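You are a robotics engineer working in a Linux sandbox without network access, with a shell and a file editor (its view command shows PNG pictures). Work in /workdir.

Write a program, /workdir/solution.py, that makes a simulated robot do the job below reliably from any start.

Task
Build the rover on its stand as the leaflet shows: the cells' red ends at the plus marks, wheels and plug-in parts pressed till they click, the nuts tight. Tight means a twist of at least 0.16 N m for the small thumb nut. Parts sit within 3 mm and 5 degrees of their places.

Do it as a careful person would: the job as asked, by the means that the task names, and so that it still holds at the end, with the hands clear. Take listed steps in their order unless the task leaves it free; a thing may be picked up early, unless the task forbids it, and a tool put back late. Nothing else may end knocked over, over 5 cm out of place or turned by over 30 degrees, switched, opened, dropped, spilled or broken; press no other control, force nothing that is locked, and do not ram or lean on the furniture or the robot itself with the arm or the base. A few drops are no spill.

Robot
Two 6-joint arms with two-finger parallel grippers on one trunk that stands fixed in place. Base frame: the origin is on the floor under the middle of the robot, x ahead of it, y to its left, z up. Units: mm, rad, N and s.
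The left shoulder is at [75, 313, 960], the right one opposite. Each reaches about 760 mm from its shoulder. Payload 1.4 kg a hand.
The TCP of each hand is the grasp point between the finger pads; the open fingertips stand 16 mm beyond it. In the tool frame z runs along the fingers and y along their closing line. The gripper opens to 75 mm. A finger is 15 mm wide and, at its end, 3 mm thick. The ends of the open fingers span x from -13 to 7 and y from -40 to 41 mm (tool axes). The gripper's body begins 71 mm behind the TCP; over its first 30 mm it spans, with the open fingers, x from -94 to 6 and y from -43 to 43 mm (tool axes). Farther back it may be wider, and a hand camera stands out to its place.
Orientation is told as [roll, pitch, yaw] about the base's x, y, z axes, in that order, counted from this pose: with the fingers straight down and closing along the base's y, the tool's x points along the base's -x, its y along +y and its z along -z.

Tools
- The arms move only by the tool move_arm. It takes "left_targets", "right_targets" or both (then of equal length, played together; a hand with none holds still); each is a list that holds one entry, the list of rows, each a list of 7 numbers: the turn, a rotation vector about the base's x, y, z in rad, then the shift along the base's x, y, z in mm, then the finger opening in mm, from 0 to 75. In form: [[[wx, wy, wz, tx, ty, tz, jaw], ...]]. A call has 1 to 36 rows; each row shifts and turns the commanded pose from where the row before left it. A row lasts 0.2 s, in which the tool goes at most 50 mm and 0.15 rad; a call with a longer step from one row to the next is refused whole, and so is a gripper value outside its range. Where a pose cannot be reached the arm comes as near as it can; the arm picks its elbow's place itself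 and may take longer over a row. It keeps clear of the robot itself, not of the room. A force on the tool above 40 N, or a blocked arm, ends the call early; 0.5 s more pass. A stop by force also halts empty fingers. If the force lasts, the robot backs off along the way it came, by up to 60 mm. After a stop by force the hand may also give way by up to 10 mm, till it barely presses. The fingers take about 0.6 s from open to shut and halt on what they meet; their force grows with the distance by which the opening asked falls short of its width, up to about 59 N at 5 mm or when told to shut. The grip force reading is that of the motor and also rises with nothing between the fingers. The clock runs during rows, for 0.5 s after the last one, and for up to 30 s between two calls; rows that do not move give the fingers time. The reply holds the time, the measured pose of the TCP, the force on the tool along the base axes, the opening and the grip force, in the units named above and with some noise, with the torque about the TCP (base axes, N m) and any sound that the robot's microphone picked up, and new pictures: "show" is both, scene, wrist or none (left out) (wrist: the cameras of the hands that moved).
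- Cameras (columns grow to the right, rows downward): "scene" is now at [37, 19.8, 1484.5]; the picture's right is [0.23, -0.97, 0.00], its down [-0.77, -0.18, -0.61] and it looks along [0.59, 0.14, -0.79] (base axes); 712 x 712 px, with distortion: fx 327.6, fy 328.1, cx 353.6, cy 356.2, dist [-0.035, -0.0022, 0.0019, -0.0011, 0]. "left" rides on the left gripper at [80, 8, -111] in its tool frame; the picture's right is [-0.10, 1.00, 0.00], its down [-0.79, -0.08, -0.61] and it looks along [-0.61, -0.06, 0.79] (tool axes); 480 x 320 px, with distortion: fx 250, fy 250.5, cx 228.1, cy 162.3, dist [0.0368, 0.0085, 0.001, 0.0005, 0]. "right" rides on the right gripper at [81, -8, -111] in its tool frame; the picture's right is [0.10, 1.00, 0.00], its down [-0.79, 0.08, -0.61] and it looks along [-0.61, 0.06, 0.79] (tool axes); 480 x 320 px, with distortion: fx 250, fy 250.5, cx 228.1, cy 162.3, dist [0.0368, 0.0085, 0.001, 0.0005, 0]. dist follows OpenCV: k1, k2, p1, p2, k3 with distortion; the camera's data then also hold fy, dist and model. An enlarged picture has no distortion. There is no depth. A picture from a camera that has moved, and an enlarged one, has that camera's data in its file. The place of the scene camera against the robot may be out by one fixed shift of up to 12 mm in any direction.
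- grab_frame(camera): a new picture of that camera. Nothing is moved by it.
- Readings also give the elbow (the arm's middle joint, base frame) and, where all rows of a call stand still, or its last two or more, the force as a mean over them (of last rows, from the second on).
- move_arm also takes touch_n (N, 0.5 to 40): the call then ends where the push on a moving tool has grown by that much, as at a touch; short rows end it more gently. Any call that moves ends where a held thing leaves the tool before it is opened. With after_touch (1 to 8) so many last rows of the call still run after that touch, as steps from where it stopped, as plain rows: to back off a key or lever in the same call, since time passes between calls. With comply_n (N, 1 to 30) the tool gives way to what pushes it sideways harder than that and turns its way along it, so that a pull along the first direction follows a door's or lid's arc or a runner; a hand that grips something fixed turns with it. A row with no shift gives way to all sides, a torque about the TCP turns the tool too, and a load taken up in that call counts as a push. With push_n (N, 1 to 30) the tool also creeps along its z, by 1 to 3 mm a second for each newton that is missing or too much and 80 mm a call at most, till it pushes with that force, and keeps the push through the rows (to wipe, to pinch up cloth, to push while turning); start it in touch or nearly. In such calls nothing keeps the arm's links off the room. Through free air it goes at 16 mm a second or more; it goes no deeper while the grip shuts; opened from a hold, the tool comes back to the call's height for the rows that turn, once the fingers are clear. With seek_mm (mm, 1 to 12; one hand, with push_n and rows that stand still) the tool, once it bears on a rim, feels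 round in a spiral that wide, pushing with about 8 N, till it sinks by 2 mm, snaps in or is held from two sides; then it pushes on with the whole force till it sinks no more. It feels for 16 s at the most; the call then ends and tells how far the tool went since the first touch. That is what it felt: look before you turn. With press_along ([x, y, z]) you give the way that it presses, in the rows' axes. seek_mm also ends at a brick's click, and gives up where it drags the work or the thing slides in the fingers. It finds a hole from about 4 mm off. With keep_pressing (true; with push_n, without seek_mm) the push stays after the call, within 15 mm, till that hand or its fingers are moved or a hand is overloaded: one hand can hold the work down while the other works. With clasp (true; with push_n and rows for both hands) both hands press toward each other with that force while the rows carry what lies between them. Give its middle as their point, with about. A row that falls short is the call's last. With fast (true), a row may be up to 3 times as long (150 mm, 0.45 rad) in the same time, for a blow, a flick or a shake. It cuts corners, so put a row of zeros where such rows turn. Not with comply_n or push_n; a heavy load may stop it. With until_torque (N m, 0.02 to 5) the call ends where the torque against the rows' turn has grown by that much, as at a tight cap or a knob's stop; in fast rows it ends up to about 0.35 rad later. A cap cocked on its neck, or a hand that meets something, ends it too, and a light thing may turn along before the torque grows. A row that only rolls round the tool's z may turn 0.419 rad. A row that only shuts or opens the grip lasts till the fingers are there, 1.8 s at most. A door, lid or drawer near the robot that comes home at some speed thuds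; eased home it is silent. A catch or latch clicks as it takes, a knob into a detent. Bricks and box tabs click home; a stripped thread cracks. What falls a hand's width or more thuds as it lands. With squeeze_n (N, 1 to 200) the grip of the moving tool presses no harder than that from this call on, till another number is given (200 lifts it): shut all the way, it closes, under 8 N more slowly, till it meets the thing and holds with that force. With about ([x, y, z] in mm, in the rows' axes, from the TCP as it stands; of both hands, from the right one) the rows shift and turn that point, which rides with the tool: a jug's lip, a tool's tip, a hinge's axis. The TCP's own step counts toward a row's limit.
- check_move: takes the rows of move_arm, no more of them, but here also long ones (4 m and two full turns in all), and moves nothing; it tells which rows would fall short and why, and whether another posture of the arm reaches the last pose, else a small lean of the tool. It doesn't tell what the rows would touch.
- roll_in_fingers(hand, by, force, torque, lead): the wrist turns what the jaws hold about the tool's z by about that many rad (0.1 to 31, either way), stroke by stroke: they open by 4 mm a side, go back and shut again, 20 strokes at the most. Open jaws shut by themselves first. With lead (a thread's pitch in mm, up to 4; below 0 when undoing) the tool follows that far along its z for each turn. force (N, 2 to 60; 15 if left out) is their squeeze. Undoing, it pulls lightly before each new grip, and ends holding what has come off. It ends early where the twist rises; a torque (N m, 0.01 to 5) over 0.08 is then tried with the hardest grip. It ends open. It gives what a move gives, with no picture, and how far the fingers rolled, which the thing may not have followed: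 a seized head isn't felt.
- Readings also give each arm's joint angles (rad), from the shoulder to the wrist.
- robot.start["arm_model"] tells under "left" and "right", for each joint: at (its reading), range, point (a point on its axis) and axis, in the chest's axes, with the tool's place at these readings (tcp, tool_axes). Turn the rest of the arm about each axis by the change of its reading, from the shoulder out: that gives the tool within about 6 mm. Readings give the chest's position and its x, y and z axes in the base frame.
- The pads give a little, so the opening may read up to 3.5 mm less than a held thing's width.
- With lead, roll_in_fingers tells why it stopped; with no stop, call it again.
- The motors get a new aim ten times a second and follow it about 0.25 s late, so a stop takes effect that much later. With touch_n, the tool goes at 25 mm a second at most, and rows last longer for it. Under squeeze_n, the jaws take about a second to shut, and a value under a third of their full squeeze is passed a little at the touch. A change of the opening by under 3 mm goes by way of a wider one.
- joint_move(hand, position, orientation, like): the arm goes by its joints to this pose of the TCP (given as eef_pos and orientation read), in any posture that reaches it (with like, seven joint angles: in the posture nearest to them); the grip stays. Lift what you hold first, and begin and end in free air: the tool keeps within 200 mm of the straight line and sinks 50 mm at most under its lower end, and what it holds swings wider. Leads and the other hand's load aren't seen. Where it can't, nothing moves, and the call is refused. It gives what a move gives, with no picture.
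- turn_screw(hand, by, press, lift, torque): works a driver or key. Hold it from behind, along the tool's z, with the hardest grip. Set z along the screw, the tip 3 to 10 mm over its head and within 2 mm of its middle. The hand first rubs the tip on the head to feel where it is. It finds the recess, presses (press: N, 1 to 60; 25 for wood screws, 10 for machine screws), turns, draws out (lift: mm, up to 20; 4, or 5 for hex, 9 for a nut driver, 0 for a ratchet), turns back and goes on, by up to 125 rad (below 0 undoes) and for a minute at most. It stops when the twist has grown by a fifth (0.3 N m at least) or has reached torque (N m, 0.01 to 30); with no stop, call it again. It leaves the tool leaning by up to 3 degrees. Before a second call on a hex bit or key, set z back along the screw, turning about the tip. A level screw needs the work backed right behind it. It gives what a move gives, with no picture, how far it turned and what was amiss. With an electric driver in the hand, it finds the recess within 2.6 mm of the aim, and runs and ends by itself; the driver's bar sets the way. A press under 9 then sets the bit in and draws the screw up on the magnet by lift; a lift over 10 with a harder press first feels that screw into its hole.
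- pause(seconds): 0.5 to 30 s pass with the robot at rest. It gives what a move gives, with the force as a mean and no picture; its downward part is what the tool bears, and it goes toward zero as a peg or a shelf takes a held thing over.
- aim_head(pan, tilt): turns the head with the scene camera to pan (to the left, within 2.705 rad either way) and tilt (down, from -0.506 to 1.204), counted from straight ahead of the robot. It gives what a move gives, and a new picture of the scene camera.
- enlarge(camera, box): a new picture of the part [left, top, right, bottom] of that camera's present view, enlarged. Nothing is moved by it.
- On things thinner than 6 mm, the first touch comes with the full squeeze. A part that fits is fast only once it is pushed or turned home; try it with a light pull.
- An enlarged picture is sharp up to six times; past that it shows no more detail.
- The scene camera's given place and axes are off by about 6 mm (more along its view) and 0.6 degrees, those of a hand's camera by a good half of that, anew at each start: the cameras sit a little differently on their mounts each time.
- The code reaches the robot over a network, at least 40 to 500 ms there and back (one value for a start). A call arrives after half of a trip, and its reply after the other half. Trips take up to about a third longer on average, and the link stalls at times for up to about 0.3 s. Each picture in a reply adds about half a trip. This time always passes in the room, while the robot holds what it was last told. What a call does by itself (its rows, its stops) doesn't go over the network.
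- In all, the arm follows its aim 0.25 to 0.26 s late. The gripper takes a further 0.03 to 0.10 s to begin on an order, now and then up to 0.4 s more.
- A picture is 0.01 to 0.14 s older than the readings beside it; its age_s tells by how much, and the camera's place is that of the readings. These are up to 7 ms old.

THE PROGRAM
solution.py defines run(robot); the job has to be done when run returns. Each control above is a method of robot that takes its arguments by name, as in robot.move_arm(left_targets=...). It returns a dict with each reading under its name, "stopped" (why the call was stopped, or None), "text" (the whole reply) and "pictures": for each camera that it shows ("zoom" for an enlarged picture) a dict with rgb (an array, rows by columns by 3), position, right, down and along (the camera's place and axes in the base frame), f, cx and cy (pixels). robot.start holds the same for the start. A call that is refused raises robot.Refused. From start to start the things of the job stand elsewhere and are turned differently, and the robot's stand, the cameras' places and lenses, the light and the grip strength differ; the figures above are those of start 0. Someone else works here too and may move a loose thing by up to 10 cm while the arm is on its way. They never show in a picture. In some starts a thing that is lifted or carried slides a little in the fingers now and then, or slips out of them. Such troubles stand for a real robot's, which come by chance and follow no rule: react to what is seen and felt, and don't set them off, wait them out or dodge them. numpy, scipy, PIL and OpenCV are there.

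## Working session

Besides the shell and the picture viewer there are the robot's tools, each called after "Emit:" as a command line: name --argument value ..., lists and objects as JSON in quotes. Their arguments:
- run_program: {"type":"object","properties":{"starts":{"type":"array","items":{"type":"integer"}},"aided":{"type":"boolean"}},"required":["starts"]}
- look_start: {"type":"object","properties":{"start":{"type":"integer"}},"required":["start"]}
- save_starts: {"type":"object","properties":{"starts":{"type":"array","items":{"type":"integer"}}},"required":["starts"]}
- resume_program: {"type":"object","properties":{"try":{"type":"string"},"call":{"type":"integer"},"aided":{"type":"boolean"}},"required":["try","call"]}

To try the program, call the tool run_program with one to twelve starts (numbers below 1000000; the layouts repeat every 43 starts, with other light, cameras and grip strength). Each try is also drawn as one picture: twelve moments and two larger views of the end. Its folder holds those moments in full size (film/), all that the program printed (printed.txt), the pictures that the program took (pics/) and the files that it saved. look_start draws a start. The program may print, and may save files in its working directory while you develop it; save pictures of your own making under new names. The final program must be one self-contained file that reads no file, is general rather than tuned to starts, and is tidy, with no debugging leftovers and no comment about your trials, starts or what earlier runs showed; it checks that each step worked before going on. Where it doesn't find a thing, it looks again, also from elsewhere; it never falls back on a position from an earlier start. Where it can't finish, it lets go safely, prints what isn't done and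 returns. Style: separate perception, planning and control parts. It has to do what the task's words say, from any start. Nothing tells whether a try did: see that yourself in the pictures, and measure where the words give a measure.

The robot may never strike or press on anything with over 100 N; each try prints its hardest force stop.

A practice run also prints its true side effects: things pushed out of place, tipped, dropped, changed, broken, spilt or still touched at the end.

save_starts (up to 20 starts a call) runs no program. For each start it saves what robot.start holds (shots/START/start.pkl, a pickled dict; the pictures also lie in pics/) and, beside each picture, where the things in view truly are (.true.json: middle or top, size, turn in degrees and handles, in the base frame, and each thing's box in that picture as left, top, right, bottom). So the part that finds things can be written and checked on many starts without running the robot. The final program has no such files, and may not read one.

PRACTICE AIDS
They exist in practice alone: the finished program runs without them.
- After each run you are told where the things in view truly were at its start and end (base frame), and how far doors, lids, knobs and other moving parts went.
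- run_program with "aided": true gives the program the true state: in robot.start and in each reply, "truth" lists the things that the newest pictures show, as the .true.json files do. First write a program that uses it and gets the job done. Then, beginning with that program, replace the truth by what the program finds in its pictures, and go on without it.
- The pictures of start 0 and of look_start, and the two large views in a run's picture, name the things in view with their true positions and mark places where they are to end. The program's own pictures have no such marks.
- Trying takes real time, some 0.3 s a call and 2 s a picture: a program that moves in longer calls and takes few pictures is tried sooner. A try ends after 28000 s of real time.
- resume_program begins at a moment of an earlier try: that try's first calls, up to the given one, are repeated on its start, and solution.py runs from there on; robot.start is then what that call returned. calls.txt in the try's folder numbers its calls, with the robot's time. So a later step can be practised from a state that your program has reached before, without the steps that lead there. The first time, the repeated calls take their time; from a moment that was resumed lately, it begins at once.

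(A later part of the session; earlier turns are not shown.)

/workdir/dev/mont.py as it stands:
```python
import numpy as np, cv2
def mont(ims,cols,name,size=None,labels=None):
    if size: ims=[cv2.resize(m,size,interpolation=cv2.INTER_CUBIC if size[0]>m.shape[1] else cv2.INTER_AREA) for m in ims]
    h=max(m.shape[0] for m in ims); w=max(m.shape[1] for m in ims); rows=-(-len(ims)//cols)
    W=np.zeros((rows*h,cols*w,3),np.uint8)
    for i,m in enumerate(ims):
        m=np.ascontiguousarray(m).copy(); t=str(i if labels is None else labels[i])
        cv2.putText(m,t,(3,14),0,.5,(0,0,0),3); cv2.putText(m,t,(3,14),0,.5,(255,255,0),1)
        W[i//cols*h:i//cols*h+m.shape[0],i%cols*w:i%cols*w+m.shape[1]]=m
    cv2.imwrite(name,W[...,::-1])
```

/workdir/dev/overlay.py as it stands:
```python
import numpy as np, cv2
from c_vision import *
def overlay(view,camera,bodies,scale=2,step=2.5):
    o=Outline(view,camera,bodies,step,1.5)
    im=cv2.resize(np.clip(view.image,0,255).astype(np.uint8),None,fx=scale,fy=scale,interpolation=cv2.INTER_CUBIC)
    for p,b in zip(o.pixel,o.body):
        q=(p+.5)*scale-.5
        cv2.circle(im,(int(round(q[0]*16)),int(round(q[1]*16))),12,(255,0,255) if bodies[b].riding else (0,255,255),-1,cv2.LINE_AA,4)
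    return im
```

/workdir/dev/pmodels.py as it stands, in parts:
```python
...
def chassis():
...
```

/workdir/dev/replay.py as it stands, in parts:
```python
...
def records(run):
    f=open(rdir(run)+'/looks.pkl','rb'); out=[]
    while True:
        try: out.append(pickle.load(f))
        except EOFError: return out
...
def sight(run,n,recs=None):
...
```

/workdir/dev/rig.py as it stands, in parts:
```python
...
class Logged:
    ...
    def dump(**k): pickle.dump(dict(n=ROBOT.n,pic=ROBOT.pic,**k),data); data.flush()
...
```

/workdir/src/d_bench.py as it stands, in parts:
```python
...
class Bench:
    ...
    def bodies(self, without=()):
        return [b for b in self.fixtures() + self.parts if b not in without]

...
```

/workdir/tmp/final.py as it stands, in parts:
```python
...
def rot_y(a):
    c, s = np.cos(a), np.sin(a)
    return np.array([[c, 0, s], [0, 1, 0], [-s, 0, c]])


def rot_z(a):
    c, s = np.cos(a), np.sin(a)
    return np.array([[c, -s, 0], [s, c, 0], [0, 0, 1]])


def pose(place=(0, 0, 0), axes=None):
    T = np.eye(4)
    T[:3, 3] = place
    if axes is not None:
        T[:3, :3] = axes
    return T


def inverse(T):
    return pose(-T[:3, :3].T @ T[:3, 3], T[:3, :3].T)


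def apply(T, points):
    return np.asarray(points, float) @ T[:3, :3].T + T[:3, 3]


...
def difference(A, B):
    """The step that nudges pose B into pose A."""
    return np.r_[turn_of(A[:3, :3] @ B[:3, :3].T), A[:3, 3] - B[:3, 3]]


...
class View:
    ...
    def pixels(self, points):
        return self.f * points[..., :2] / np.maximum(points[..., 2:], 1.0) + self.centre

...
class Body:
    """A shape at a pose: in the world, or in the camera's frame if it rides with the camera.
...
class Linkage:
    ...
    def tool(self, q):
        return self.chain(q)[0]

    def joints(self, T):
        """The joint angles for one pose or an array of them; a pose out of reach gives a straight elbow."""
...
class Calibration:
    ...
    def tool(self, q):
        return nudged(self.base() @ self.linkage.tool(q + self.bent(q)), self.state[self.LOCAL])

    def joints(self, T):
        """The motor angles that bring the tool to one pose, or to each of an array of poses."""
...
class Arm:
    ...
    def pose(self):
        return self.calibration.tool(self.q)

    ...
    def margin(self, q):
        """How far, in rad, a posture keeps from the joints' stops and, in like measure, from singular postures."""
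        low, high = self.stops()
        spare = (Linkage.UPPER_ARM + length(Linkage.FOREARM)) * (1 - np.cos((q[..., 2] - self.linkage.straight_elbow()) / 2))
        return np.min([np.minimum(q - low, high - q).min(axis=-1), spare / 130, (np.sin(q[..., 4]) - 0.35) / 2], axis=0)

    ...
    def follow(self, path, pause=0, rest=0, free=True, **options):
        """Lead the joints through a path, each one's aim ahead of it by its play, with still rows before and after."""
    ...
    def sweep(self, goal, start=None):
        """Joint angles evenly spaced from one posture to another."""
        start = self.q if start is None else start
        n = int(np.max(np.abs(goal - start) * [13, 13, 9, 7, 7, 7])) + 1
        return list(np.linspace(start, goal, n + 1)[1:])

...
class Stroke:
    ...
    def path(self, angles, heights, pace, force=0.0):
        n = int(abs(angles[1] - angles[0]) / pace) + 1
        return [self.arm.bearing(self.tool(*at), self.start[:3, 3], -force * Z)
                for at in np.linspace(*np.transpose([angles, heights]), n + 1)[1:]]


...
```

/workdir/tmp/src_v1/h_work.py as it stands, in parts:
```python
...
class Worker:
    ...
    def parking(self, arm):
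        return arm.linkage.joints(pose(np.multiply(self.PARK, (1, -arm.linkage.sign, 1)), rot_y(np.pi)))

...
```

```bash
cd /workdir; p(){ echo "---- $1"; awk -v a=$2 -v b=$3 '{n=$1; gsub(/\[/,"",n); if (n+0>=a && n+0<=b) print}' runs/018_start$1/log.txt | grep -v "  look [lr]" | cut -c1-150; }; p 6 76 98; p 6 116 140; p 6 250 283; p 17 48 73; p 14 48 73; p 16 128 176; p 6 214 225; p 17 250 260
```

```text
---- 6
76   slid? <0.2 0.0 -0.1 | -0.0 0.1 -0.0> 0.55 <0.3 0.0 -0.1 | -0.0 0.3 0.2> 0.56
76 hold <0.0 0.3 0.1 | 0.2 -0.0 -0.3> 0.56 242
80 ready <-0.0 -0.1 -0.2 | 0.2 -1.0 1.5>
81 probe 1.58 <0.2 0.1 -0.1 | -0.4 1.0 12.2> 13.70
82 felt <0.1 -0.0 0.1 | 0.0 1.5 12.7>
82 !! The cell has not gone in.
87 hold <0.0 -0.1 0.0 | -0.1 0.0 0.0> 0.69 245
90   slid? <0.0 -0.0 -0.1 | 0.0 -0.0 -0.1> 0.58 <-0.3 -0.0 0.1 | 0.1 0.2 0.3> 0.63
90 hold <-0.0 -0.3 -0.1 | 0.1 0.1 -0.4> 0.63 245
92 ready <-0.1 0.1 -0.0 | 0.5 0.1 -0.3>
93 probe 1.58 <-0.1 0.2 -0.1 | -0.3 -1.1 6.0> 13.70
   [94 move_arm ] heard: snap
94 pushed 16 <-0.2 -0.1 -0.1 | -0.4 -1.3 -0.9>
98 left <-0.8 0.0 -0.1 | -0.3 -0.4 0.2> 0.74 198
98 === front cell OK t 163 cpu 37 real 313
98 carry line sensor left cost 0.3 w14 +12 +8 (0, 0, 52, 0.32) (0, 0, 52, 0.32) from [444. 192. 754.]
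---- 6
118 hold <-0.0 0.1 0.1 | 0.1 0.0 -0.0> 0.82 207
120 ready <0.2 0.0 0.0 | 0.4 -0.0 1.0>
121 probe 1.91 <-0.1 0.0 0.0 | 0.3 0.3 8.3> 9.50
122 felt <-0.1 0.1 0.2 | 0.4 0.3 8.3>
122 !! The line sensor has not gone in.
127 hold <0.0 -0.1 -0.0 | -0.0 -0.0 -0.1> 0.90 208
130 hold <-0.0 0.2 0.1 | 0.1 0.0 -0.0> 0.81 207
134 ready <0.0 -0.1 -0.0 | 0.7 -0.7 0.8>
135 probe 1.91 <0.2 0.3 0.1 | -0.3 0.6 1.6> 9.50
   [136 move_arm ] heard: snap
136 pushed 14 <0.0 -0.2 0.1 | 0.8 0.4 1.2>
140 left <1.0 0.2 -0.1 | -0.1 0.2 0.4> 0.94 252
140 === line sensor OK t 226 cpu 47 real 425
140 carry caster left cost 6.1 w27 +12 +12 (9, 2, 62, 0.16) (11, 2, 64, 0.31) from [491. 130. 752.] -> [405. 240. 762.]
---- 6
251 ready <-0.0 0.1 0.0 | 0.2 0.1 -0.5>
252 probe 0.88 <0.1 -0.2 0.1 | 0.2 0.2 5.6> 11
255 hold <0.1 -0.1 0.2 | 0.0 -0.1 -0.0> 0.68 202
255 seen <-0.2 -0.3 -0.0 | 0.1 -0.7 4.3>
256 felt <-0.3 0.1 0.5 | 0.9 0.0 3.5>
259 hold <0.1 -0.1 0.1 | -0.0 -0.2 -0.1> 0.71 202
259 seen <-0.6 -0.0 0.2 | 0.0 -0.7 3.1>
259 !! The motor has not gone in.
264 hold <0.0 -0.1 0.2 | -0.1 -0.2 -0.1> 0.74 227
267 hold <0.0 -0.1 0.2 | 0.0 -0.2 -0.2> 0.74 229
270 ready <0.2 -0.2 0.0 | 0.3 0.0 -0.7>
271 probe 0.89 <0.3 0.2 0.1 | -0.1 1.4 7.1> 11
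272 felt <0.4 -0.3 0.1 | 0.3 1.4 5.6>
275 hold <0.1 -0.2 0.2 | -0.1 -0.2 -0.2> 0.74 207
275 seen <0.3 -0.2 -0.3 | -0.7 -0.8 4.2>
276 felt <-0.2 0.2 0.3 | 0.1 -0.3 2.2>
279 hold <0.0 -0.2 0.3 | -0.0 -0.2 -0.2> 0.77 202
279 seen <-0.4 -0.0 -0.1 | -0.8 -0.7 2.3>
283 left <1.1 0.3 -0.1 | -0.0 0.4 -0.2> 0.94 213
283 === right motor OK t 471 cpu 88 real 892
283 carry left wheel left cost 0.0 w56 +12 +8 (7, 0, 59, 0.32) (7, 0, 60, 0.18) from [519. 327. 782.]
---- 17
49 hold <0.0 0.1 0.0 | -0.1 -0.0 0.1> 0.66 190
52 hold <-0.0 -0.1 -0.1 | 0.0 0.2 0.0> 0.72 191
54 ready <-0.0 0.1 -0.2 | 0.4 0.3 -0.8>
55 probe 2.40 <-0.1 0.3 -0.0 | -0.6 -1.0 11.9> 13.70
56 felt <-0.0 0.7 0.3 | -1.7 -0.9 11.5>
56 !! The cell has not gone in.
61 hold <-0.0 0.4 -0.1 | -0.2 -0.1 0.1> 0.67 191
64 hold <0.0 -0.0 0.0 | 0.0 0.1 0.0> 0.71 192
67 ready <0.0 0.0 0.1 | 0.4 -0.1 0.3>
68 probe 2.39 <0.0 0.1 0.1 | -1.4 0.6 5.8> 13.70
   [69 move_arm ] heard: snap
69 pushed 16 <0.4 -0.1 -0.2 | 0.1 -0.5 -0.6>
73 left <0.2 -0.0 0.1 | -0.3 -0.5 -0.1> 0.70 201
73 === rear cell OK t 110 cpu 27 real 241
73 carry front cell left cost 0.9 w18 +12 +8 (14, 0, 37, 0.32) (17, 10, 37, 0.29) from [343. 167. 758.]
---- 14
49 hold <-0.0 -0.0 -0.0 | 0.0 -0.0 -0.0> 0.66 247
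53 ready <0.5 0.2 -0.3 | -2.1 0.1 -2.4>
54 probe 1.56 <-0.1 -0.1 0.1 | -0.0 0.9 12.1> 13.70
55 felt <-0.2 -0.1 -0.0 | -0.3 0.7 12.8>
55 !! The cell has not gone in.
60 hold <-0.0 0.2 -0.1 | -0.0 -0.0 0.0> 0.73 239
63 hold <-0.0 -0.0 -0.0 | 0.0 0.0 -0.0> 0.74 243
67 ready <-0.1 -0.0 -0.1 | 0.6 0.6 -0.0>
68 probe 1.55 <0.1 0.1 0.3 | -0.6 -1.1 7.5> 13.70
   [69 move_arm ] heard: snap
69 pushed 16 <-0.0 0.1 0.1 | 0.8 -0.8 -0.6>
73 left <-1.2 -0.0 0.5 | -0.2 -0.3 0.1> 0.81 194
73 === rear cell OK t 104 cpu 24 real 246
73 carry front cell left cost 0.2 w18 +12 +8 (7, 0, 44, 0.32) (7, 0, 44, 0.28) from [278. 222. 764.]
---- 16
131   slid? <0.1 -0.2 0.0 | 0.0 -0.0 0.1> 0.53 <-0.4 -18.9 -0.1 | 5.6 0.1 0.6> 0.59
131 hold <0.5 -18.9 0.1 | -5.4 0.1 -1.4> 0.59 102
134 hold <0.1 -0.2 0.0 | -0.1 -0.1 -0.0> 0.71 98
140 left <0.0 0.5 -0.0 | 0.5 0.0 0.0> 0.22 98
140 !! caster: the caster has not stayed where it was put
140 carry caster left cost 0.5 w27 +12 +8 (7, 0, 44, 0.32) (7, 0, 44, 0.32) from [354. 259. 764.]
147 locate caster <-44.6 113.7 121.5 | -1.5 1.1 13.3> True [0.11 0.80 0.45 0.44 0.31 0.75] 44
147 carry caster left cost 5.2 w27 +12 +8 (37, 4, 89, 0.23) (52, 0, 0, 0.19) from [353. 260. 777.]
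153 locate caster <0.2 0.0 0.7 | 0.2 0.1 0.0> True [0.80] 58
156 locate caster <-0.4 -0.1 1.4 | 0.3 -0.2 -0.1> True [0.76] 61
158 down <0.1 0.1 0.1 | -0.4 -0.1 -0.4>
159 shut 25.20 27.00 <0.1 0.1 0.1 | -0.4 -0.4 -0.4> <0.0 0.0 -0.0 | -0.0 -0.3 -0.0>
161 grasped <0.3 0.1 0.4 | 0.2 0.0 0.0> 0.74 59
165   slid? <0.1 -0.0 -0.0 | -0.0 -0.0 0.0> 0.31 <0.1 -1.8 -0.0 | -0.6 0.0 0.5> 0.36
165 hold <-0.0 -1.8 0.0 | -0.0 0.0 -0.8> 0.36 76
168   slid? <0.0 0.0 -0.0 | -0.0 -0.0 0.3> 0.51 <-0.3 11.6 0.1 | -3.4 -0.0 0.5> 0.67
168 hold <0.1 11.6 -0.2 | 1.8 0.0 -2.9> 0.67 105
170 ready <0.1 -0.0 0.0 | -0.3 -0.3 0.4>
171 probe 1.34 <0.1 0.4 -0.6 | -1.7 -0.2 9.0> 14.50
   [172 move_arm ] heard: snap
172 pushed 13 <0.1 0.2 -0.4 | -0.7 -0.0 0.3>
176 left <0.2 -0.3 0.0 | -0.1 0.1 -0.5> 0.96 46
176 === caster OK t 267 cpu 66 real 538
176 carry left motor left cost 0.0 w25 +12 +8 (7, 0, 44, 0.32) (7, 0, 44, 0.32) from [408. 236. 776.]
---- 6
216 hold <-0.1 -0.2 0.1 | -0.0 -0.0 -0.0> 0.93 238
217 ready <0.0 -0.1 -0.0 | 0.1 -0.0 -1.3>
218 probe 1.25 <0.3 0.3 -0.2 | -1.3 -1.4 5.5> 11
221 hold <0.1 0.2 0.0 | 0.1 -0.0 0.0> 0.90 228
221 seen <-0.3 0.0 0.0 | 0.6 -0.0 1.8>
225 left <0.4 -0.7 0.0 | 0.6 -0.0 0.1> 0.93 221
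225 === left motor OK t 368 cpu 66 real 669
225 carry right motor left cost 5.6 w25 +12 +6 (31, 9, 22, 0.32) (31, 9, 22, 0.26) from [ 371. -148.  766.]
---- 17
251 hold <-0.1 -0.2 -0.3 | -0.0 -0.1 0.0> 0.87 275
252 ready <0.0 -0.0 -0.1 | 0.4 0.3 0.7>
253 probe 2.16 <0.3 0.1 0.2 | -0.8 0.7 3.9> 11
256 hold <-0.1 0.2 0.2 | 0.1 0.1 -0.1> 0.84 266
256 seen <-0.3 -0.1 0.0 | -0.3 0.6 -0.3>
260 left <-0.3 0.0 0.6 | 0.1 -0.1 -0.1> 0.90 241
260 === right motor OK t 346 cpu 76 real 699
260 carry left wheel left cost 0.5 w56 +12 +8 (14, 0, 37, 0.31) (14, 0, 36, 0.1) from [426. 177. 777.]
```

```bash
cd /workdir; cat dev/replay.py | head -60; for s in 9 12 13 18; do echo --- $s; grep -E "stroke|turned|nut \[" runs/018_start$s/log.txt | cut -c1-100 | awk 'NR<=2 || NR%4==0'; done
```

```text
"""Offline access to a run's looks: python3 dev/replay.py RUN n1 n2 ... draws tmp/ov.png"""
import sys,os,pickle,json,glob; sys.path[:0]=['/workdir/dev','/workdir/src']
from h_work import *
import rig
from rig import fmt
from overlay import overlay
from mont import mont
np.set_printoptions(precision=2,suppress=True,linewidth=160)
def quiet(f=lambda *a:print(' ',*map(fmt,a))):
    for m in list(sys.modules.values()):
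        if getattr(m,'__file__',None) and m.__file__.startswith('/workdir/src'): m.note=f
quiet()
KINDS={s.kind.name:s.kind for s in STEPS}; SEATS={s.name:s for s in STEPS}
def rdir(run): a,b=run.split('/'); return f'/workdir/runs/{int(a):03d}_start{b}'
def records(run):
    f=open(rdir(run)+'/looks.pkl','rb'); out=[]
    while True:
        try: out.append(pickle.load(f))
        except EOFError: return out
def picture(run,k):
    f=sorted(glob.glob(f'{rdir(run)}/pics/*.png'),key=lambda f:int(os.path.basename(f).split('_')[0]))[k-1]; p=json.load(open(f[:-3]+'json')); p['rgb']=cv2.imread(f)[...,::-1]; return p
def bench_of(s):
    b=Bench(s['chassis']); b.front=s['front']; b.trays=[Body(TRAYS[k].shape,T) for k,T in s['trays']]
    b.obstacles=[Body(Shape([Solid(p,WHITE)]),np.eye(4),weight=0) for p in s['obstacles']]
    for k,T,seat,level,rough in s['parts']:
        p=Part(KINDS[k],T,level,rough); p.seat=SEATS.get(seat); b.parts.append(p)
    return b
class R:
    def __init__(s,run): s.start=pickle.load(open(f"/workdir/shots/{run.split('/')[1]}/start.pkl" if os.path.exists(f"/workdir/shots/{run.split('/')[1]}") else '/workdir/shots/0/start.pkl','rb'))
def sight(run,n,recs=None):
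    recs=recs or records(run); r=max((r for r in recs if r['what']=='look' and r['n']<=n),key=lambda r:r['n'])
    s=object.__new__(Sight); s.bench=bench_of(r['bench']); s.rec=r
    s.views=[View(picture(run,k)) for k in range(r['pic']-r['views']+1,r['pic']+1)]
    class A: width=r['width']; mount=r['mount']
    s.part=None if r['part'] is None else s.bench.parts[r['part']]; s.camera=r['camera']; s.hand=hand_bodies(A,inverse(r['mount']),True); s.sure=r['ok']
    later=min([x['n'] for x in recs if x['what']=='look' and x['n']>r['n']]+[1e9])
    s.fits=[x for x in recs if x['what']=='fit' and r['n']<=x['n']<later]
    return s
def planner(run,n):
    r=max((r for r in records(run) if r['what']=='plan' and r['n']<=n),key=lambda r:r['n']); b=bench_of(r['bench']); arms=[Arm(R(run),k) for k in('left','right')]
    for a,(q,mount,st,sh) in zip(arms,r['arms']): a.q,a.mount,a.calibration.state,a.shunned=q,mount,st,sh
    return Planner(b,arms),SEATS[r['seat']]
def draw(s,plain=False):
    if s.fits: s.part.pose=max(s.fits,key=lambda f:f['support'])['pose']
    B=[Body(b.shape,b.pose,weight=b.weight) for b in s.bench.bodies()]+s.hand
    return [v.image if plain else overlay(v,s.camera,B,1,6) for v in s.views]
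if __name__=='__main__':
    ims=[]; L=[]; run=None; plain=False; only=None
    for a in sys.argv[1:]:
        if '/' in a: run=a; recs=records(run)
        elif a=='plain': plain=not plain
        elif a in('wide','zoom','both'): only=a
        else:
            d=draw(sight(run,int(a),recs),plain); d=d[:1] if only=='wide' else d[-1:] if only=='zoom' else d; ims+=d; L+=[f'{run} {a}']*len(d)
    mont(ims,2 if len(ims)<5 else 3 if len(ims)<10 else 4,'/workdir/tmp/ov.png',(480,320) if len(ims)>4 else (660,440),L)
--- 9
189 stroke right 1.62 125.00 15.00
192 nut [-0.4 -0.0 5.3] 0.91
199 turned False 22.00 124.96 <0.4 0.4 -0.0 | -0.8 -0.0 0.9>
210 nut [-0.2 -0.0 3.9] 0.85
218 turned False 21.70 125.06 <0.4 0.5 -0.0 | -1.1 -0.0 -3.8>
226 turned False 21.70 125.00 <-0.2 0.5 -0.0 | 0.4 -0.6 -1.2>
234 turned False 22.10 124.88 <-0.2 0.5 -0.0 | -0.2 0.8 -0.1>
242 turned False 22.00 124.26 <-0.3 0.8 -0.0 | -1.3 1.7 -1.6>
251 nut [-0.1 -0.2 -0.1] 0.84
--- 12
296 stroke left 1.30 155.00 15.00
299 nut [0.1 -0.1 5.4] 0.82
306 turned False 22.20 154.99 <0.2 0.8 -0.0 | -0.6 0.5 -0.5>
315 nut [-0.1 -0.0 3.6] 0.81
322 turned False 21.60 154.82 <-0.2 0.2 -0.0 | -0.3 -1.0 -0.5>
330 turned False 21.70 154.79 <0.0 0.1 -0.0 | -0.4 1.0 -1.8>
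338 turned True 21.80 2.15 <-0.5 0.1 -0.0 | -0.5 -0.7 -1.8>
--- 13
235 stroke right 2.85 95.00 37.50
238 nut [0.3 -0.2 5.1] 0.84
243 turned False 21.90 94.19 <0.3 0.6 -0.0 | -2.4 3.9 -2.5>
252 nut [0.1 -0.0 4.2] 0.76
259 turned False 21.50 94.09 <0.5 0.6 -0.0 | -1.5 3.9 0.6>
267 turned False 21.90 94.18 <0.4 0.8 -0.0 | -1.9 4.3 -1.3>
275 turned False 21.80 94.52 <0.2 1.3 -0.0 | -2.8 4.1 -2.9>
283 turned False 21.90 94.12 <0.4 0.5 -0.0 | -2.2 3.8 -1.4>
292 nut [-0.1 -0.0 0.2] 0.83
300 turned True 21.70 1.77 <0.4 -0.2 -0.0 | -1.4 1.3 -1.1>
--- 18
272 stroke left 1.92 115.00 22.50
276 nut [-0.0 -0.0 5.8] 0.80
284 turned False 21.80 114.65 <-0.2 0.4 -0.0 | -0.8 -2.1 -2.3>
293 nut [-0.1 -0.2 4.4] 0.84
300 turned False 22.20 114.69 <0.4 -0.0 -0.0 | 0.8 1.3 -0.5>
308 turned False 21.70 114.47 <0.2 0.2 -0.0 | -0.2 1.3 0.5>
316 turned False 22.00 114.77 <0.6 0.2 -0.0 | 0.6 1.6 -0.3>
324 turned False 22.00 114.49 <0.5 -0.3 -0.0 | 0.7 1.7 -1.0>
336 nut [0.0 -0.1 0.4] 0.91
343 turned False 22.20 113.56 <0.3 0.2 -0.0 | 1.6 1.2 -0.6>
351 turned True 21.40 1.49 <0.1 -0.5 -0.0 | 1.3 1.4 -1.2>
```

```bash
cd /workdir; ls runs/018_start6/film; python3 dev/replay.py 18/6 both 312 342 18/17 both 293 325; grep -v "  look [lr]" runs/018_start6/log.txt | sed -n '/carry left wheel/,$p' | cut -c1-120
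```

```text
00_0s.png
01_41s.png
02_69s.png
03_92s.png
04_119s.png
05_160s.png
06_190s.png
07_241s.png
08_306s.png
09_384s.png
10_485s.png
11_578s.png
283 carry left wheel left cost 0.0 w56 +12 +8 (7, 0, 59, 0.32) (7, 0, 60, 0.18) from [519. 327. 782.]
288 locate wheel <-0.2 0.0 -0.0 | -0.1 0.0 0.2> True [0.96] 232
291 locate wheel <0.1 -0.0 -0.0 | 0.0 -0.1 0.1> True [0.95] 256
294 down <-0.0 -0.1 -0.3 | 0.0 -1.3 1.1>
296 shut 54.90 56 <-0.1 0.1 0.2 | -0.0 1.1 -0.5> <-0.0 0.2 0.2 | 0.0 -0.1 -0.3>
298 grasped <-0.1 0.0 -0.0 | 0.2 0.3 -0.2> 0.96 246
302 hold <0.0 0.2 -0.0 | 0.1 0.0 0.0> 0.99 274
305 hold <0.0 0.0 -0.0 | 0.0 0.0 -0.0> 0.98 266
306 ready <0.1 -0.1 0.1 | -0.5 -0.1 0.3>
307 probe 1.02 <-0.3 -0.2 -0.1 | 0.3 3.7 -0.2> 11
   [308 move_arm ] heard: snap
308 pushed 10 <-0.2 0.1 0.3 | 0.7 1.5 -1.0>
312 left <-0.1 0.0 0.2 | 0.1 0.5 -0.1> 0.87 194
312 === left wheel OK t 520 cpu 95 real 970
312 carry right wheel right cost 0.6 w56 +12 +8 (7, 0, 59, 0.32) (12, 9, 57, 0.13) from [ 385. -257.  782.]
318 locate wheel <-0.2 0.0 0.1 | -0.2 0.1 0.3> True [0.89] 230
321 locate wheel <0.0 -0.0 -0.1 | 0.0 -0.0 0.1> True [0.91] 262
322 down <0.4 0.1 -0.2 | 0.5 0.7 0.5>
323 shut 54.90 56 <0.1 0.1 -0.2 | -0.9 0.9 -0.4> <-0.3 0.0 -0.0 | -1.4 0.2 -0.9>
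325 grasped <0.2 -0.0 -0.3 | 1.0 -0.2 -0.4> 0.92 243
329 hold <0.0 0.2 -0.1 | 0.1 0.0 0.0> 0.96 283
332 hold <0.0 0.0 -0.0 | 0.0 0.0 -0.0> 0.90 283
336 ready <0.0 -0.0 -0.1 | 0.6 -0.1 0.9>
337 probe 0.93 <0.6 -0.2 0.2 | 0.0 -4.7 0.3> 11
   [338 move_arm ] heard: snap
338 pushed 10 <0.2 0.3 -0.2 | 0.7 -1.3 -0.4>
342 left <0.6 -0.0 -0.0 | -0.1 -0.3 -0.1> 0.94 191
342 === right wheel OK t 570 cpu 103 real 1052
343 === end t 577 cpu 103 real 1056
```

View /workdir/tmp/ov.png

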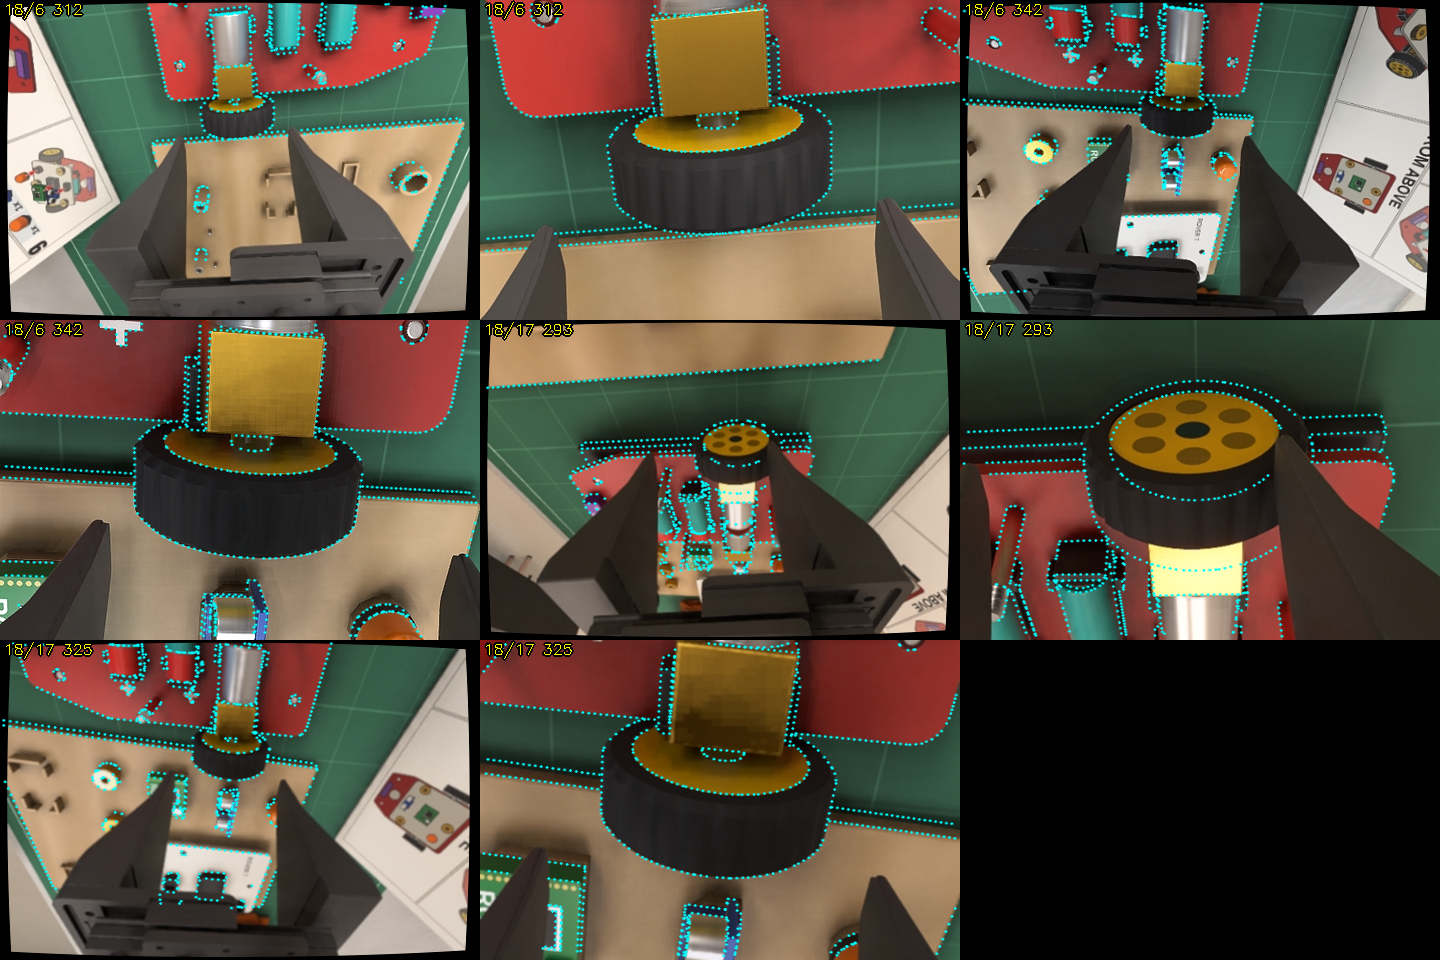

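```bash
cd /workdir; sed -n '/carry left wheel/,/left wheel OK/p' runs/018_start17/log.txt | cut -c1-120; python3 dev/replay.py 18/17 zoom 283 286 293 plain 293
```

```text
260 carry left wheel left cost 0.5 w56 +12 +8 (14, 0, 37, 0.31) (14, 0, 36, 0.1) from [426. 177. 777.]
266   look l <-0.2 0.1 0.2 | -0.6 1.3 -0.2> 0.83 491
266 locate wheel <0.2 -0.0 -0.0 | 0.3 -0.2 0.1> True [0.83] 259
269   look l <-0.1 -0.1 0.0 | -0.2 0.2 -0.3> 0.84 400
269 locate wheel <-0.1 0.0 0.0 | -0.1 0.2 0.1> True [0.83] 274
272 down <-0.0 0.2 0.0 | 0.2 -1.0 -1.5>
274 shut 55.00 56 <0.2 -0.1 -0.0 | -0.1 1.2 0.2> <0.2 -0.2 -0.0 | -0.2 0.6 0.8>
276   look l <0.1 -0.1 -0.2 | -0.0 -1.7 -0.1> 0.71 283
276 grasped <-0.5 0.0 -0.3 | -0.5 -1.2 0.4> 0.80 258
280   look l <-0.1 -0.1 0.1 | -0.7 0.7 0.1> 0.84 1180
280 hold <-0.0 0.1 -0.0 | 0.1 0.0 -0.1> 0.80 256
283   look l <0.1 -0.0 0.1 | 0.2 0.1 -0.3> 0.82 785
283 hold <0.0 -0.0 0.0 | 0.1 -0.0 -0.1> 0.71 275
287 ready <0.1 0.0 0.0 | -1.3 -0.6 -2.4>
288 probe 0.88 <-0.8 -0.4 -0.3 | 0.6 3.1 0.5> 11
   [289 move_arm ] heard: snap
289 pushed 10 <-0.0 0.2 0.2 | 1.6 0.4 -0.5>
293   look l <-0.2 -0.5 -0.1 | 0.2 -0.9 0.6> 0.81 1175
293 left <-1.0 0.0 -0.2 | 0.1 -0.1 0.2> 0.37 262
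293 === left wheel OK t 388 cpu 82 real 784
```

View /workdir/tmp/ov.png

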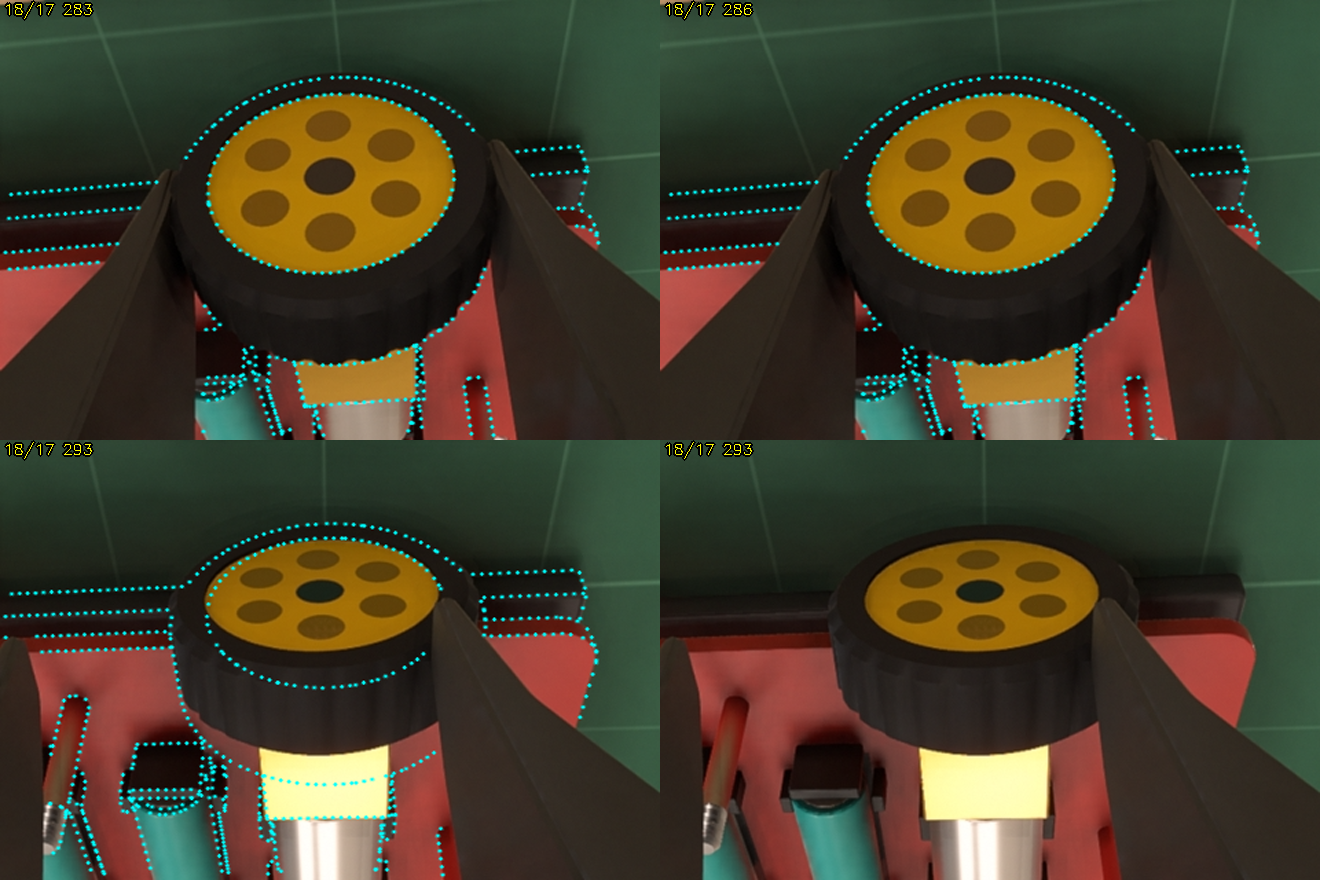

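```bash
cd /workdir; python3 - <<'E'
import cv2
for s in (17,6):
    im=cv2.imread(f'runs/018_start{s}/film.png'); print(im.shape)
im=cv2.imread('runs/018_start17/film.png'); h=im.shape[0]; a=im[int(h*0.52):]
im=cv2.imread('runs/018_start6/film.png'); b=im[int(h*0.52):]
import numpy as np
cv2.imwrite('tmp/ov2.png',np.vstack([a,b]))
E
cat runs/018_start17/printed.txt | tail -40 | cut -c1-200
```

```text
(1000, 1280, 3)
(1000, 1280, 3)
```

View /workdir/tmp/ov2.png

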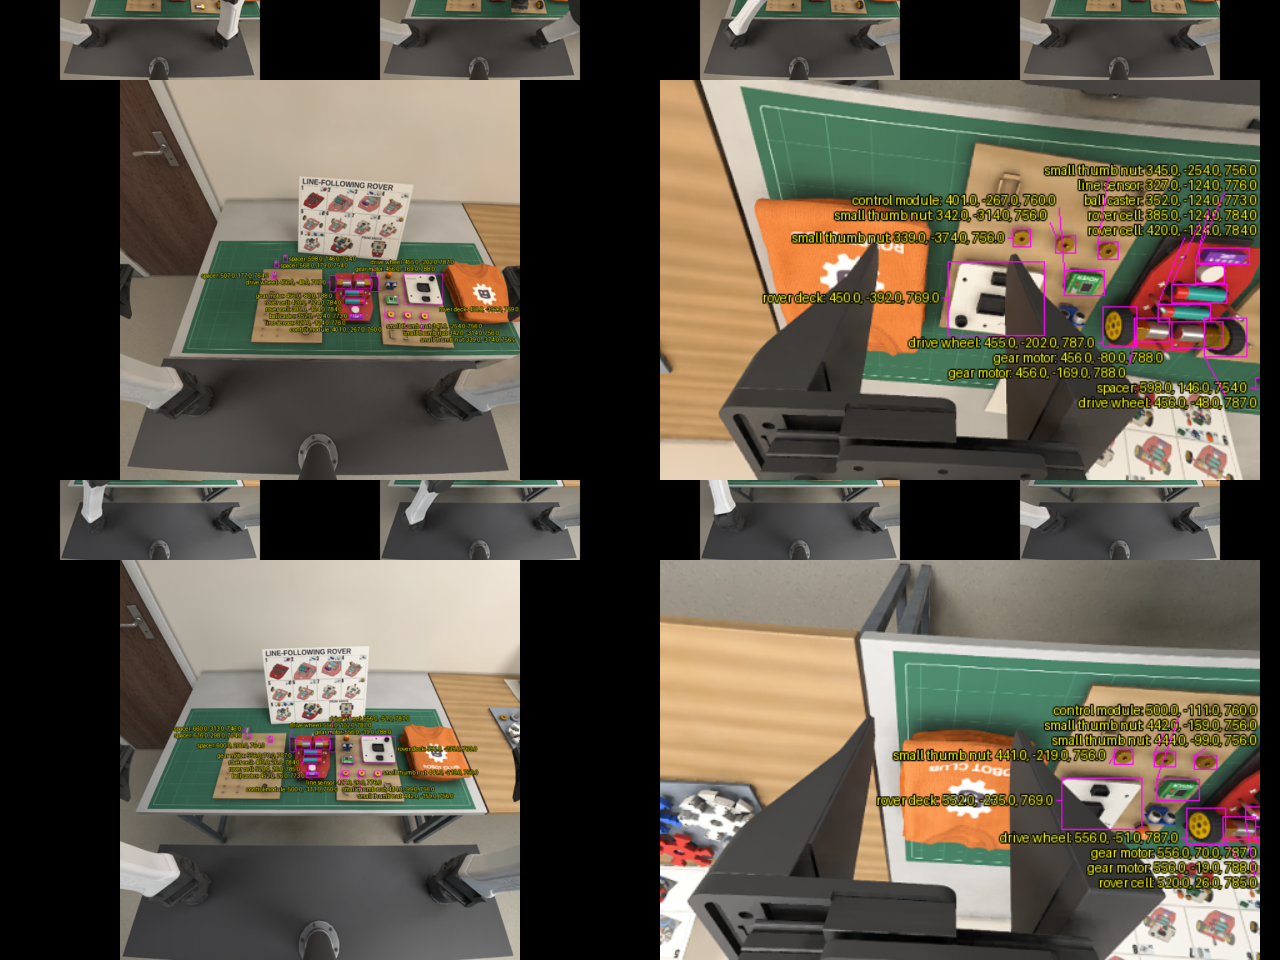

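```bash
cd /workdir; grep -H -A1 -E "^[0-9]+ left <" runs/01[0-8]_start*/log.txt | grep -v "^--" | paste - - | sed 's/runs\///g; s/\/log.txt//g' | awk '{for(i=1;i<=NF;i++) if ($i ~ />$/){s=$(i+1); break}; if (s<0.65) print}' | cut -c1-170; grep -h -E "=== .* wheel OK" runs/01*/log.txt | wc -l
```

```text
012_start3:158 left <0.0 -0.2 -0.0 | -0.5 -0.1 -0.2> 0.00	012_start3-159 === checkpoint 4 t 288.00 cpu 73.85
014_start3:119 left <-0.0 -0.6 0.3 | -0.1 0.2 -1.2> 0.27	014_start3-119 carry deck right cost 0.0 w43 +12 +8 (7, 0, 44, 0.32) (7, 0, 44, 0.32)
016_start1-377 === caster OK t 660 cpu 299 real 1782	016_start10:54 left <0.2 1.8 -0.9 | 1.6 0.1 0.1> 0.42 271
016_start11-180 === deck OK t 296 cpu 94 real 907	016_start12:57 left <0.3 -0.3 0.0 | -0.0 0.5 -0.1> 0.39 213
016_start12-92 === left spacer OK t 139 cpu 36 real 428	016_start12:175 left <2.2 -0.4 1.6 | -1.2 0.2 -0.7> 0.26 699
016_start12-175 !! deck: the deck has not stayed where it was put	016_start12:209 left <4.4 1.1 -1.3 | 0.6 1.9 -1.1> 0.60 575
016_start12-209 !! deck: the deck has not stayed where it was put	016_start12:242 left <5.0 -1.3 -0.9 | -0.3 2.0 -1.2> 0.60 549
016_start12-242 !! deck: the deck has not stayed where it was put	016_start12:276 left <4.5 -1.0 -1.1 | -0.1 2.0 -1.5> 0.62 551
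016_start12-276 !! deck: the deck has not stayed where it was put	016_start12:308 left <4.3 -0.9 -1.0 | 0.1 1.9 -1.6> 0.61 562
016_start12-308 !! deck: the deck has not stayed where it was put	016_start12:339 left <4.3 0.3 -1.2 | 0.5 2.1 -1.2> 0.59 557
016_start12-447 !! deck: the deck has not stayed where it was put	016_start12:479 left <4.2 -0.8 -0.4 | 0.2 -0.3 -1.3> 0.58 571
016_start7-150 carry rear spacer left cost 2.7 w12 +12 +8 (37, 0, 14, 0.24) (37, 0, 14, 0.24) from [617. 243. 769.]	016_start7:272 left <0.3 -0.5 0.0 | -0.2 -0.5 -0.1> 0.
016_start9-158 === deck OK t 270 cpu 57 real 1181	018_start12:98 left <-0.7 0.9 -0.0 | -0.2 0.7 0.3> 0.54 238
018_start16-114 === line sensor OK t 163 cpu 37 real 359	018_start16:140 left <0.0 0.5 -0.0 | 0.5 0.0 0.0> 0.22 98
018_start17-260 === right motor OK t 346 cpu 76 real 699	018_start17:293 left <-1.0 0.0 -0.2 | 0.1 -0.1 0.2> 0.37 262
14
```

```bash
cd /workdir; sed -n '/left wheel OK/,$p' runs/018_start17/log.txt | grep look | cut -c1-40; python3 - <<'E'
import sys; sys.path[:0]=['dev','src']
from replay import *
recs=records('18/17'); ims=[]; L=[]
for r in recs:
    if r['what']=='look' and r['n']>293:
        s=sight('18/17',r['n'],recs); v=s.views[0]
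        c=s.bench.chassis.pose@np.array([39,55,15,1.])
        px=v.pixels(apply(inverse(s.camera),c[:3][None]))[0]
        if 0<px[0]<v.size[0] and -10<px[1]<v.size[1]:
            im=overlay(v,s.camera,[Body(b.shape,b.pose,weight=b.weight) for b in s.bench.bodies()]+s.hand,1,6)
            M=np.float32([[4,0,240-4*px[0]],[0,4,160-4*px[1]]]); ims.append(cv2.warpAffine(im,M,(480,320))); L.append(str(r['n']))
mont(ims,3,'tmp/ov.png',(480,320),L); print(L)
E
```

```text
299   look r <0.2 0.4 0.1 | 0.3 1.4 0.1>
302   look r <0.1 -0.0 0.1 | 0.7 1.3 0.2
307   look r <-0.0 0.1 -0.1 | -0.1 -0.8 
311   look r <-0.1 0.2 -0.1 | 1.2 1.1 0.
314   look r <-0.1 0.0 0.0 | 0.0 2.3 0.0
325   look r <0.3 -0.1 -0.2 | 0.6 -2.1 -Traceback (most recent call last):
  File "<stdin>", line 12, in <module>
  File "/workdir/dev/mont.py", line 4, in mont
    h=max(m.shape[0] for m in ims); w=max(m.shape[1] for m in ims); rows=-(-len(ims)//cols)
ValueError: max() iterable argument is empty
```

View /workdir/tmp/ov.png

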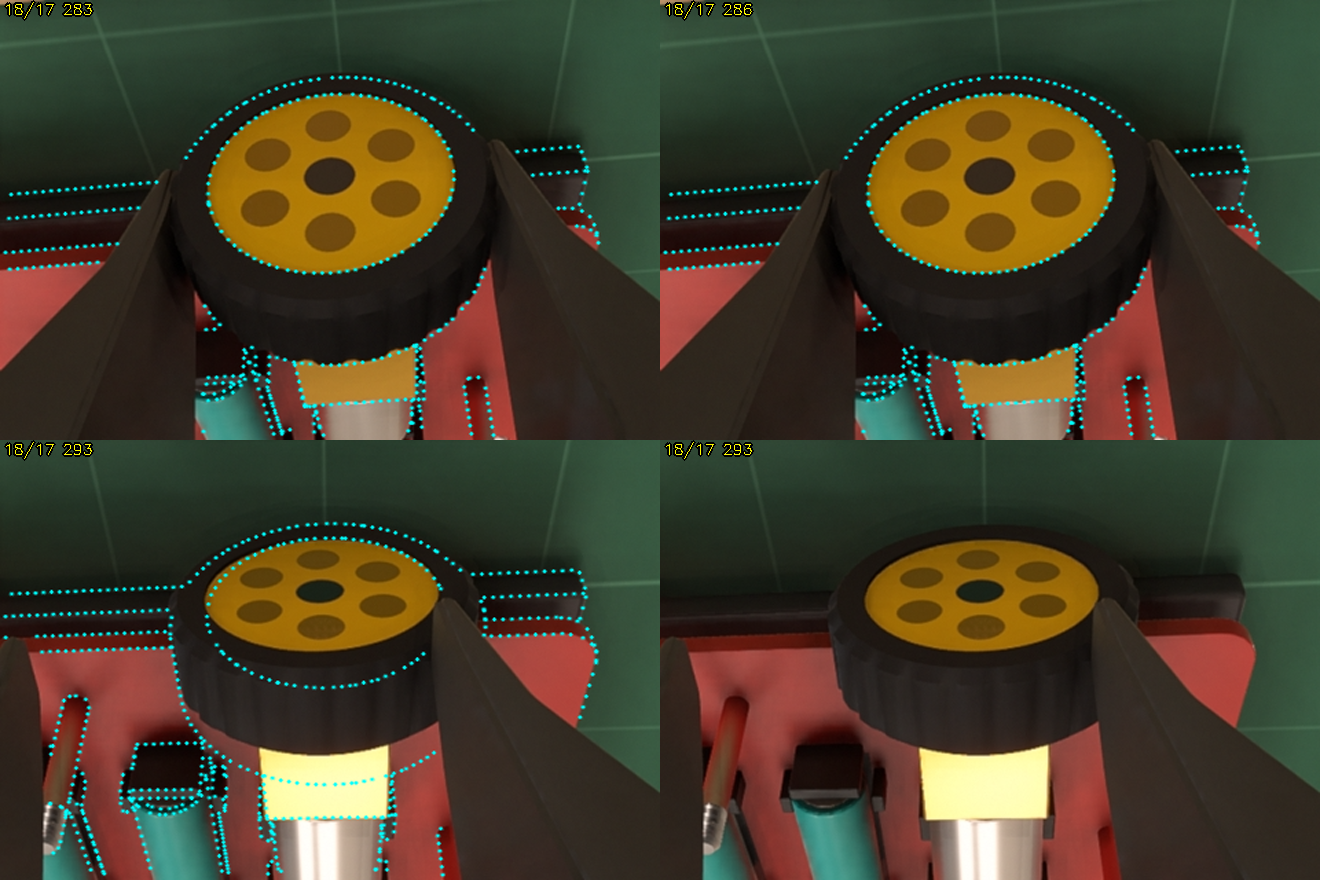

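```bash
cd /workdir; cat > solution.py <<'E'
import os; os.environ['OMP_NUM_THREADS']=os.environ['OPENBLAS_NUM_THREADS']='1'
import sys; sys.path[:0]=['/workdir/dev','/workdir/src']
from h_work import *
import pickle
def run(robot):
    arm=Arm(robot,'left'); right=Arm(robot,'right')
    right.follow(right.sweep(parking(right)))
    arm.follow(arm.sweep(arm.linkage.joints(pose((300,300,900),rot_y(np.pi)))))
    out=[]
    for y,z,jaw in ((371,780,26),(371,815,26),(313,780,26),(200,780,26),(100,780,26),(371,780,58),(430,780,26)):
      for yaw in range(0,360,45):
        for tilt in (0,15,30,45):
            axes=rot_y(np.radians(tilt))@rot_z(np.radians(yaw))@rot_y(np.pi)
            xs=np.arange(250,129,-10.)
            Ts=np.array([pose((x,y,z),axes) for x in xs]); q=arm.linkage.joints(Ts); m=arm.margin(q)
            ok=m>0.02
            if not ok[0] or (jaw>30 or z>800 or y!=371) and (yaw%90 or tilt==45): out.append((y,z,jaw,yaw,tilt,None,None,None)); continue
            n=len(xs) if ok.all() else int(np.argmin(ok))
            post=[*np.linspace(arm.q,q[0],10),*q[1:n]]; path=[arm.linkage.tool(p) for p in post]
            rows=[[float(v) for v in (*difference(b,a),jaw)] for a,b in zip(path,path[1:])]
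            t=robot.check_move(left_targets=[rows])['text']
            t=[l for l in t.split('\n') if 'short' in l or 'reach' in l]
            out.append((y,z,jaw,yaw,tilt,xs[n-1],q[:n],' '.join(t)))
    pickle.dump(out,open('scan.pkl','wb'))
E
```

```text
(no output)
```

Emit:
run_program --starts '[1]'

```text
start 1: the program ran to its end; ended at 13 s after 77 calls; force stops 0; side effects: none; picture: runs/019_start1/film.png
truly, at the start (base frame, mm): gear motor middle [378.0, 194.0, 762.0], turned -92.0 degrees; gear motor middle [222.0, -132.0, 762.0], turned -89.0 degrees; spacer middle [504.0, 308.0, 764.0], turned 8.0 degrees; spacer middle [335.0, 310.0, 764.0], turned -83.0 degrees; spacer middle [383.0, 269.0, 764.0], turned 7.0 degrees; rover deck middle [404.0, -236.0, 769.0], turned -90.0 degrees; rover cell middle [247.0, 302.0, 759.0], turned -91.0 degrees; rover cell middle [302.0, 301.0, 759.0], turned -91.0 degrees; ball caster middle [209.0, 134.0, 763.0], turned -45.0 degrees; drive wheel middle [384.0, 309.0, 778.0], turned 179.0 degrees; drive wheel middle [238.0, -258.0, 778.0], turned 180.0 degrees; small thumb nut middle [292.0, -103.0, 756.0], turned -90.0 degrees; small thumb nut middle [292.0, -163.0, 756.0], turned -90.0 degrees; small thumb nut middle [292.0, -223.0, 756.0], turned -90.0 degrees; control module middle [349.0, -113.0, 760.0], turned -90.0 degrees; distance sensor middle [407.0, -113.0, 767.0], turned -90.0 degrees
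truly, at the end (base frame, mm): gear motor middle [378.0, 194.0, 762.0], turned -92.0 degrees; gear motor middle [222.0, -132.0, 762.0], turned -89.0 degrees; spacer middle [504.0, 308.0, 764.0], turned 8.0 degrees; spacer middle [335.0, 310.0, 764.0], turned -83.0 degrees; spacer middle [383.0, 269.0, 764.0], turned 7.0 degrees; rover deck middle [404.0, -236.0, 769.0], turned -90.0 degrees; rover cell middle [247.0, 302.0, 759.0], turned -91.0 degrees; rover cell middle [302.0, 301.0, 759.0], turned -91.0 degrees; ball caster middle [209.0, 134.0, 763.0], turned -45.0 degrees; drive wheel middle [384.0, 309.0, 778.0], turned 179.0 degrees; drive wheel middle [238.0, -258.0, 778.0], turned 180.0 degrees; small thumb nut middle [292.0, -103.0, 756.0], turned -90.0 degrees; small thumb nut middle [292.0, -163.0, 756.0], turned -90.0 degrees; small thumb nut middle [292.0, -223.0, 756.0], turned -90.0 degrees; control module middle [349.0, -113.0, 760.0], turned -90.0 degrees; distance sensor middle [407.0, -113.0, 767.0], turned -90.0 degrees
```

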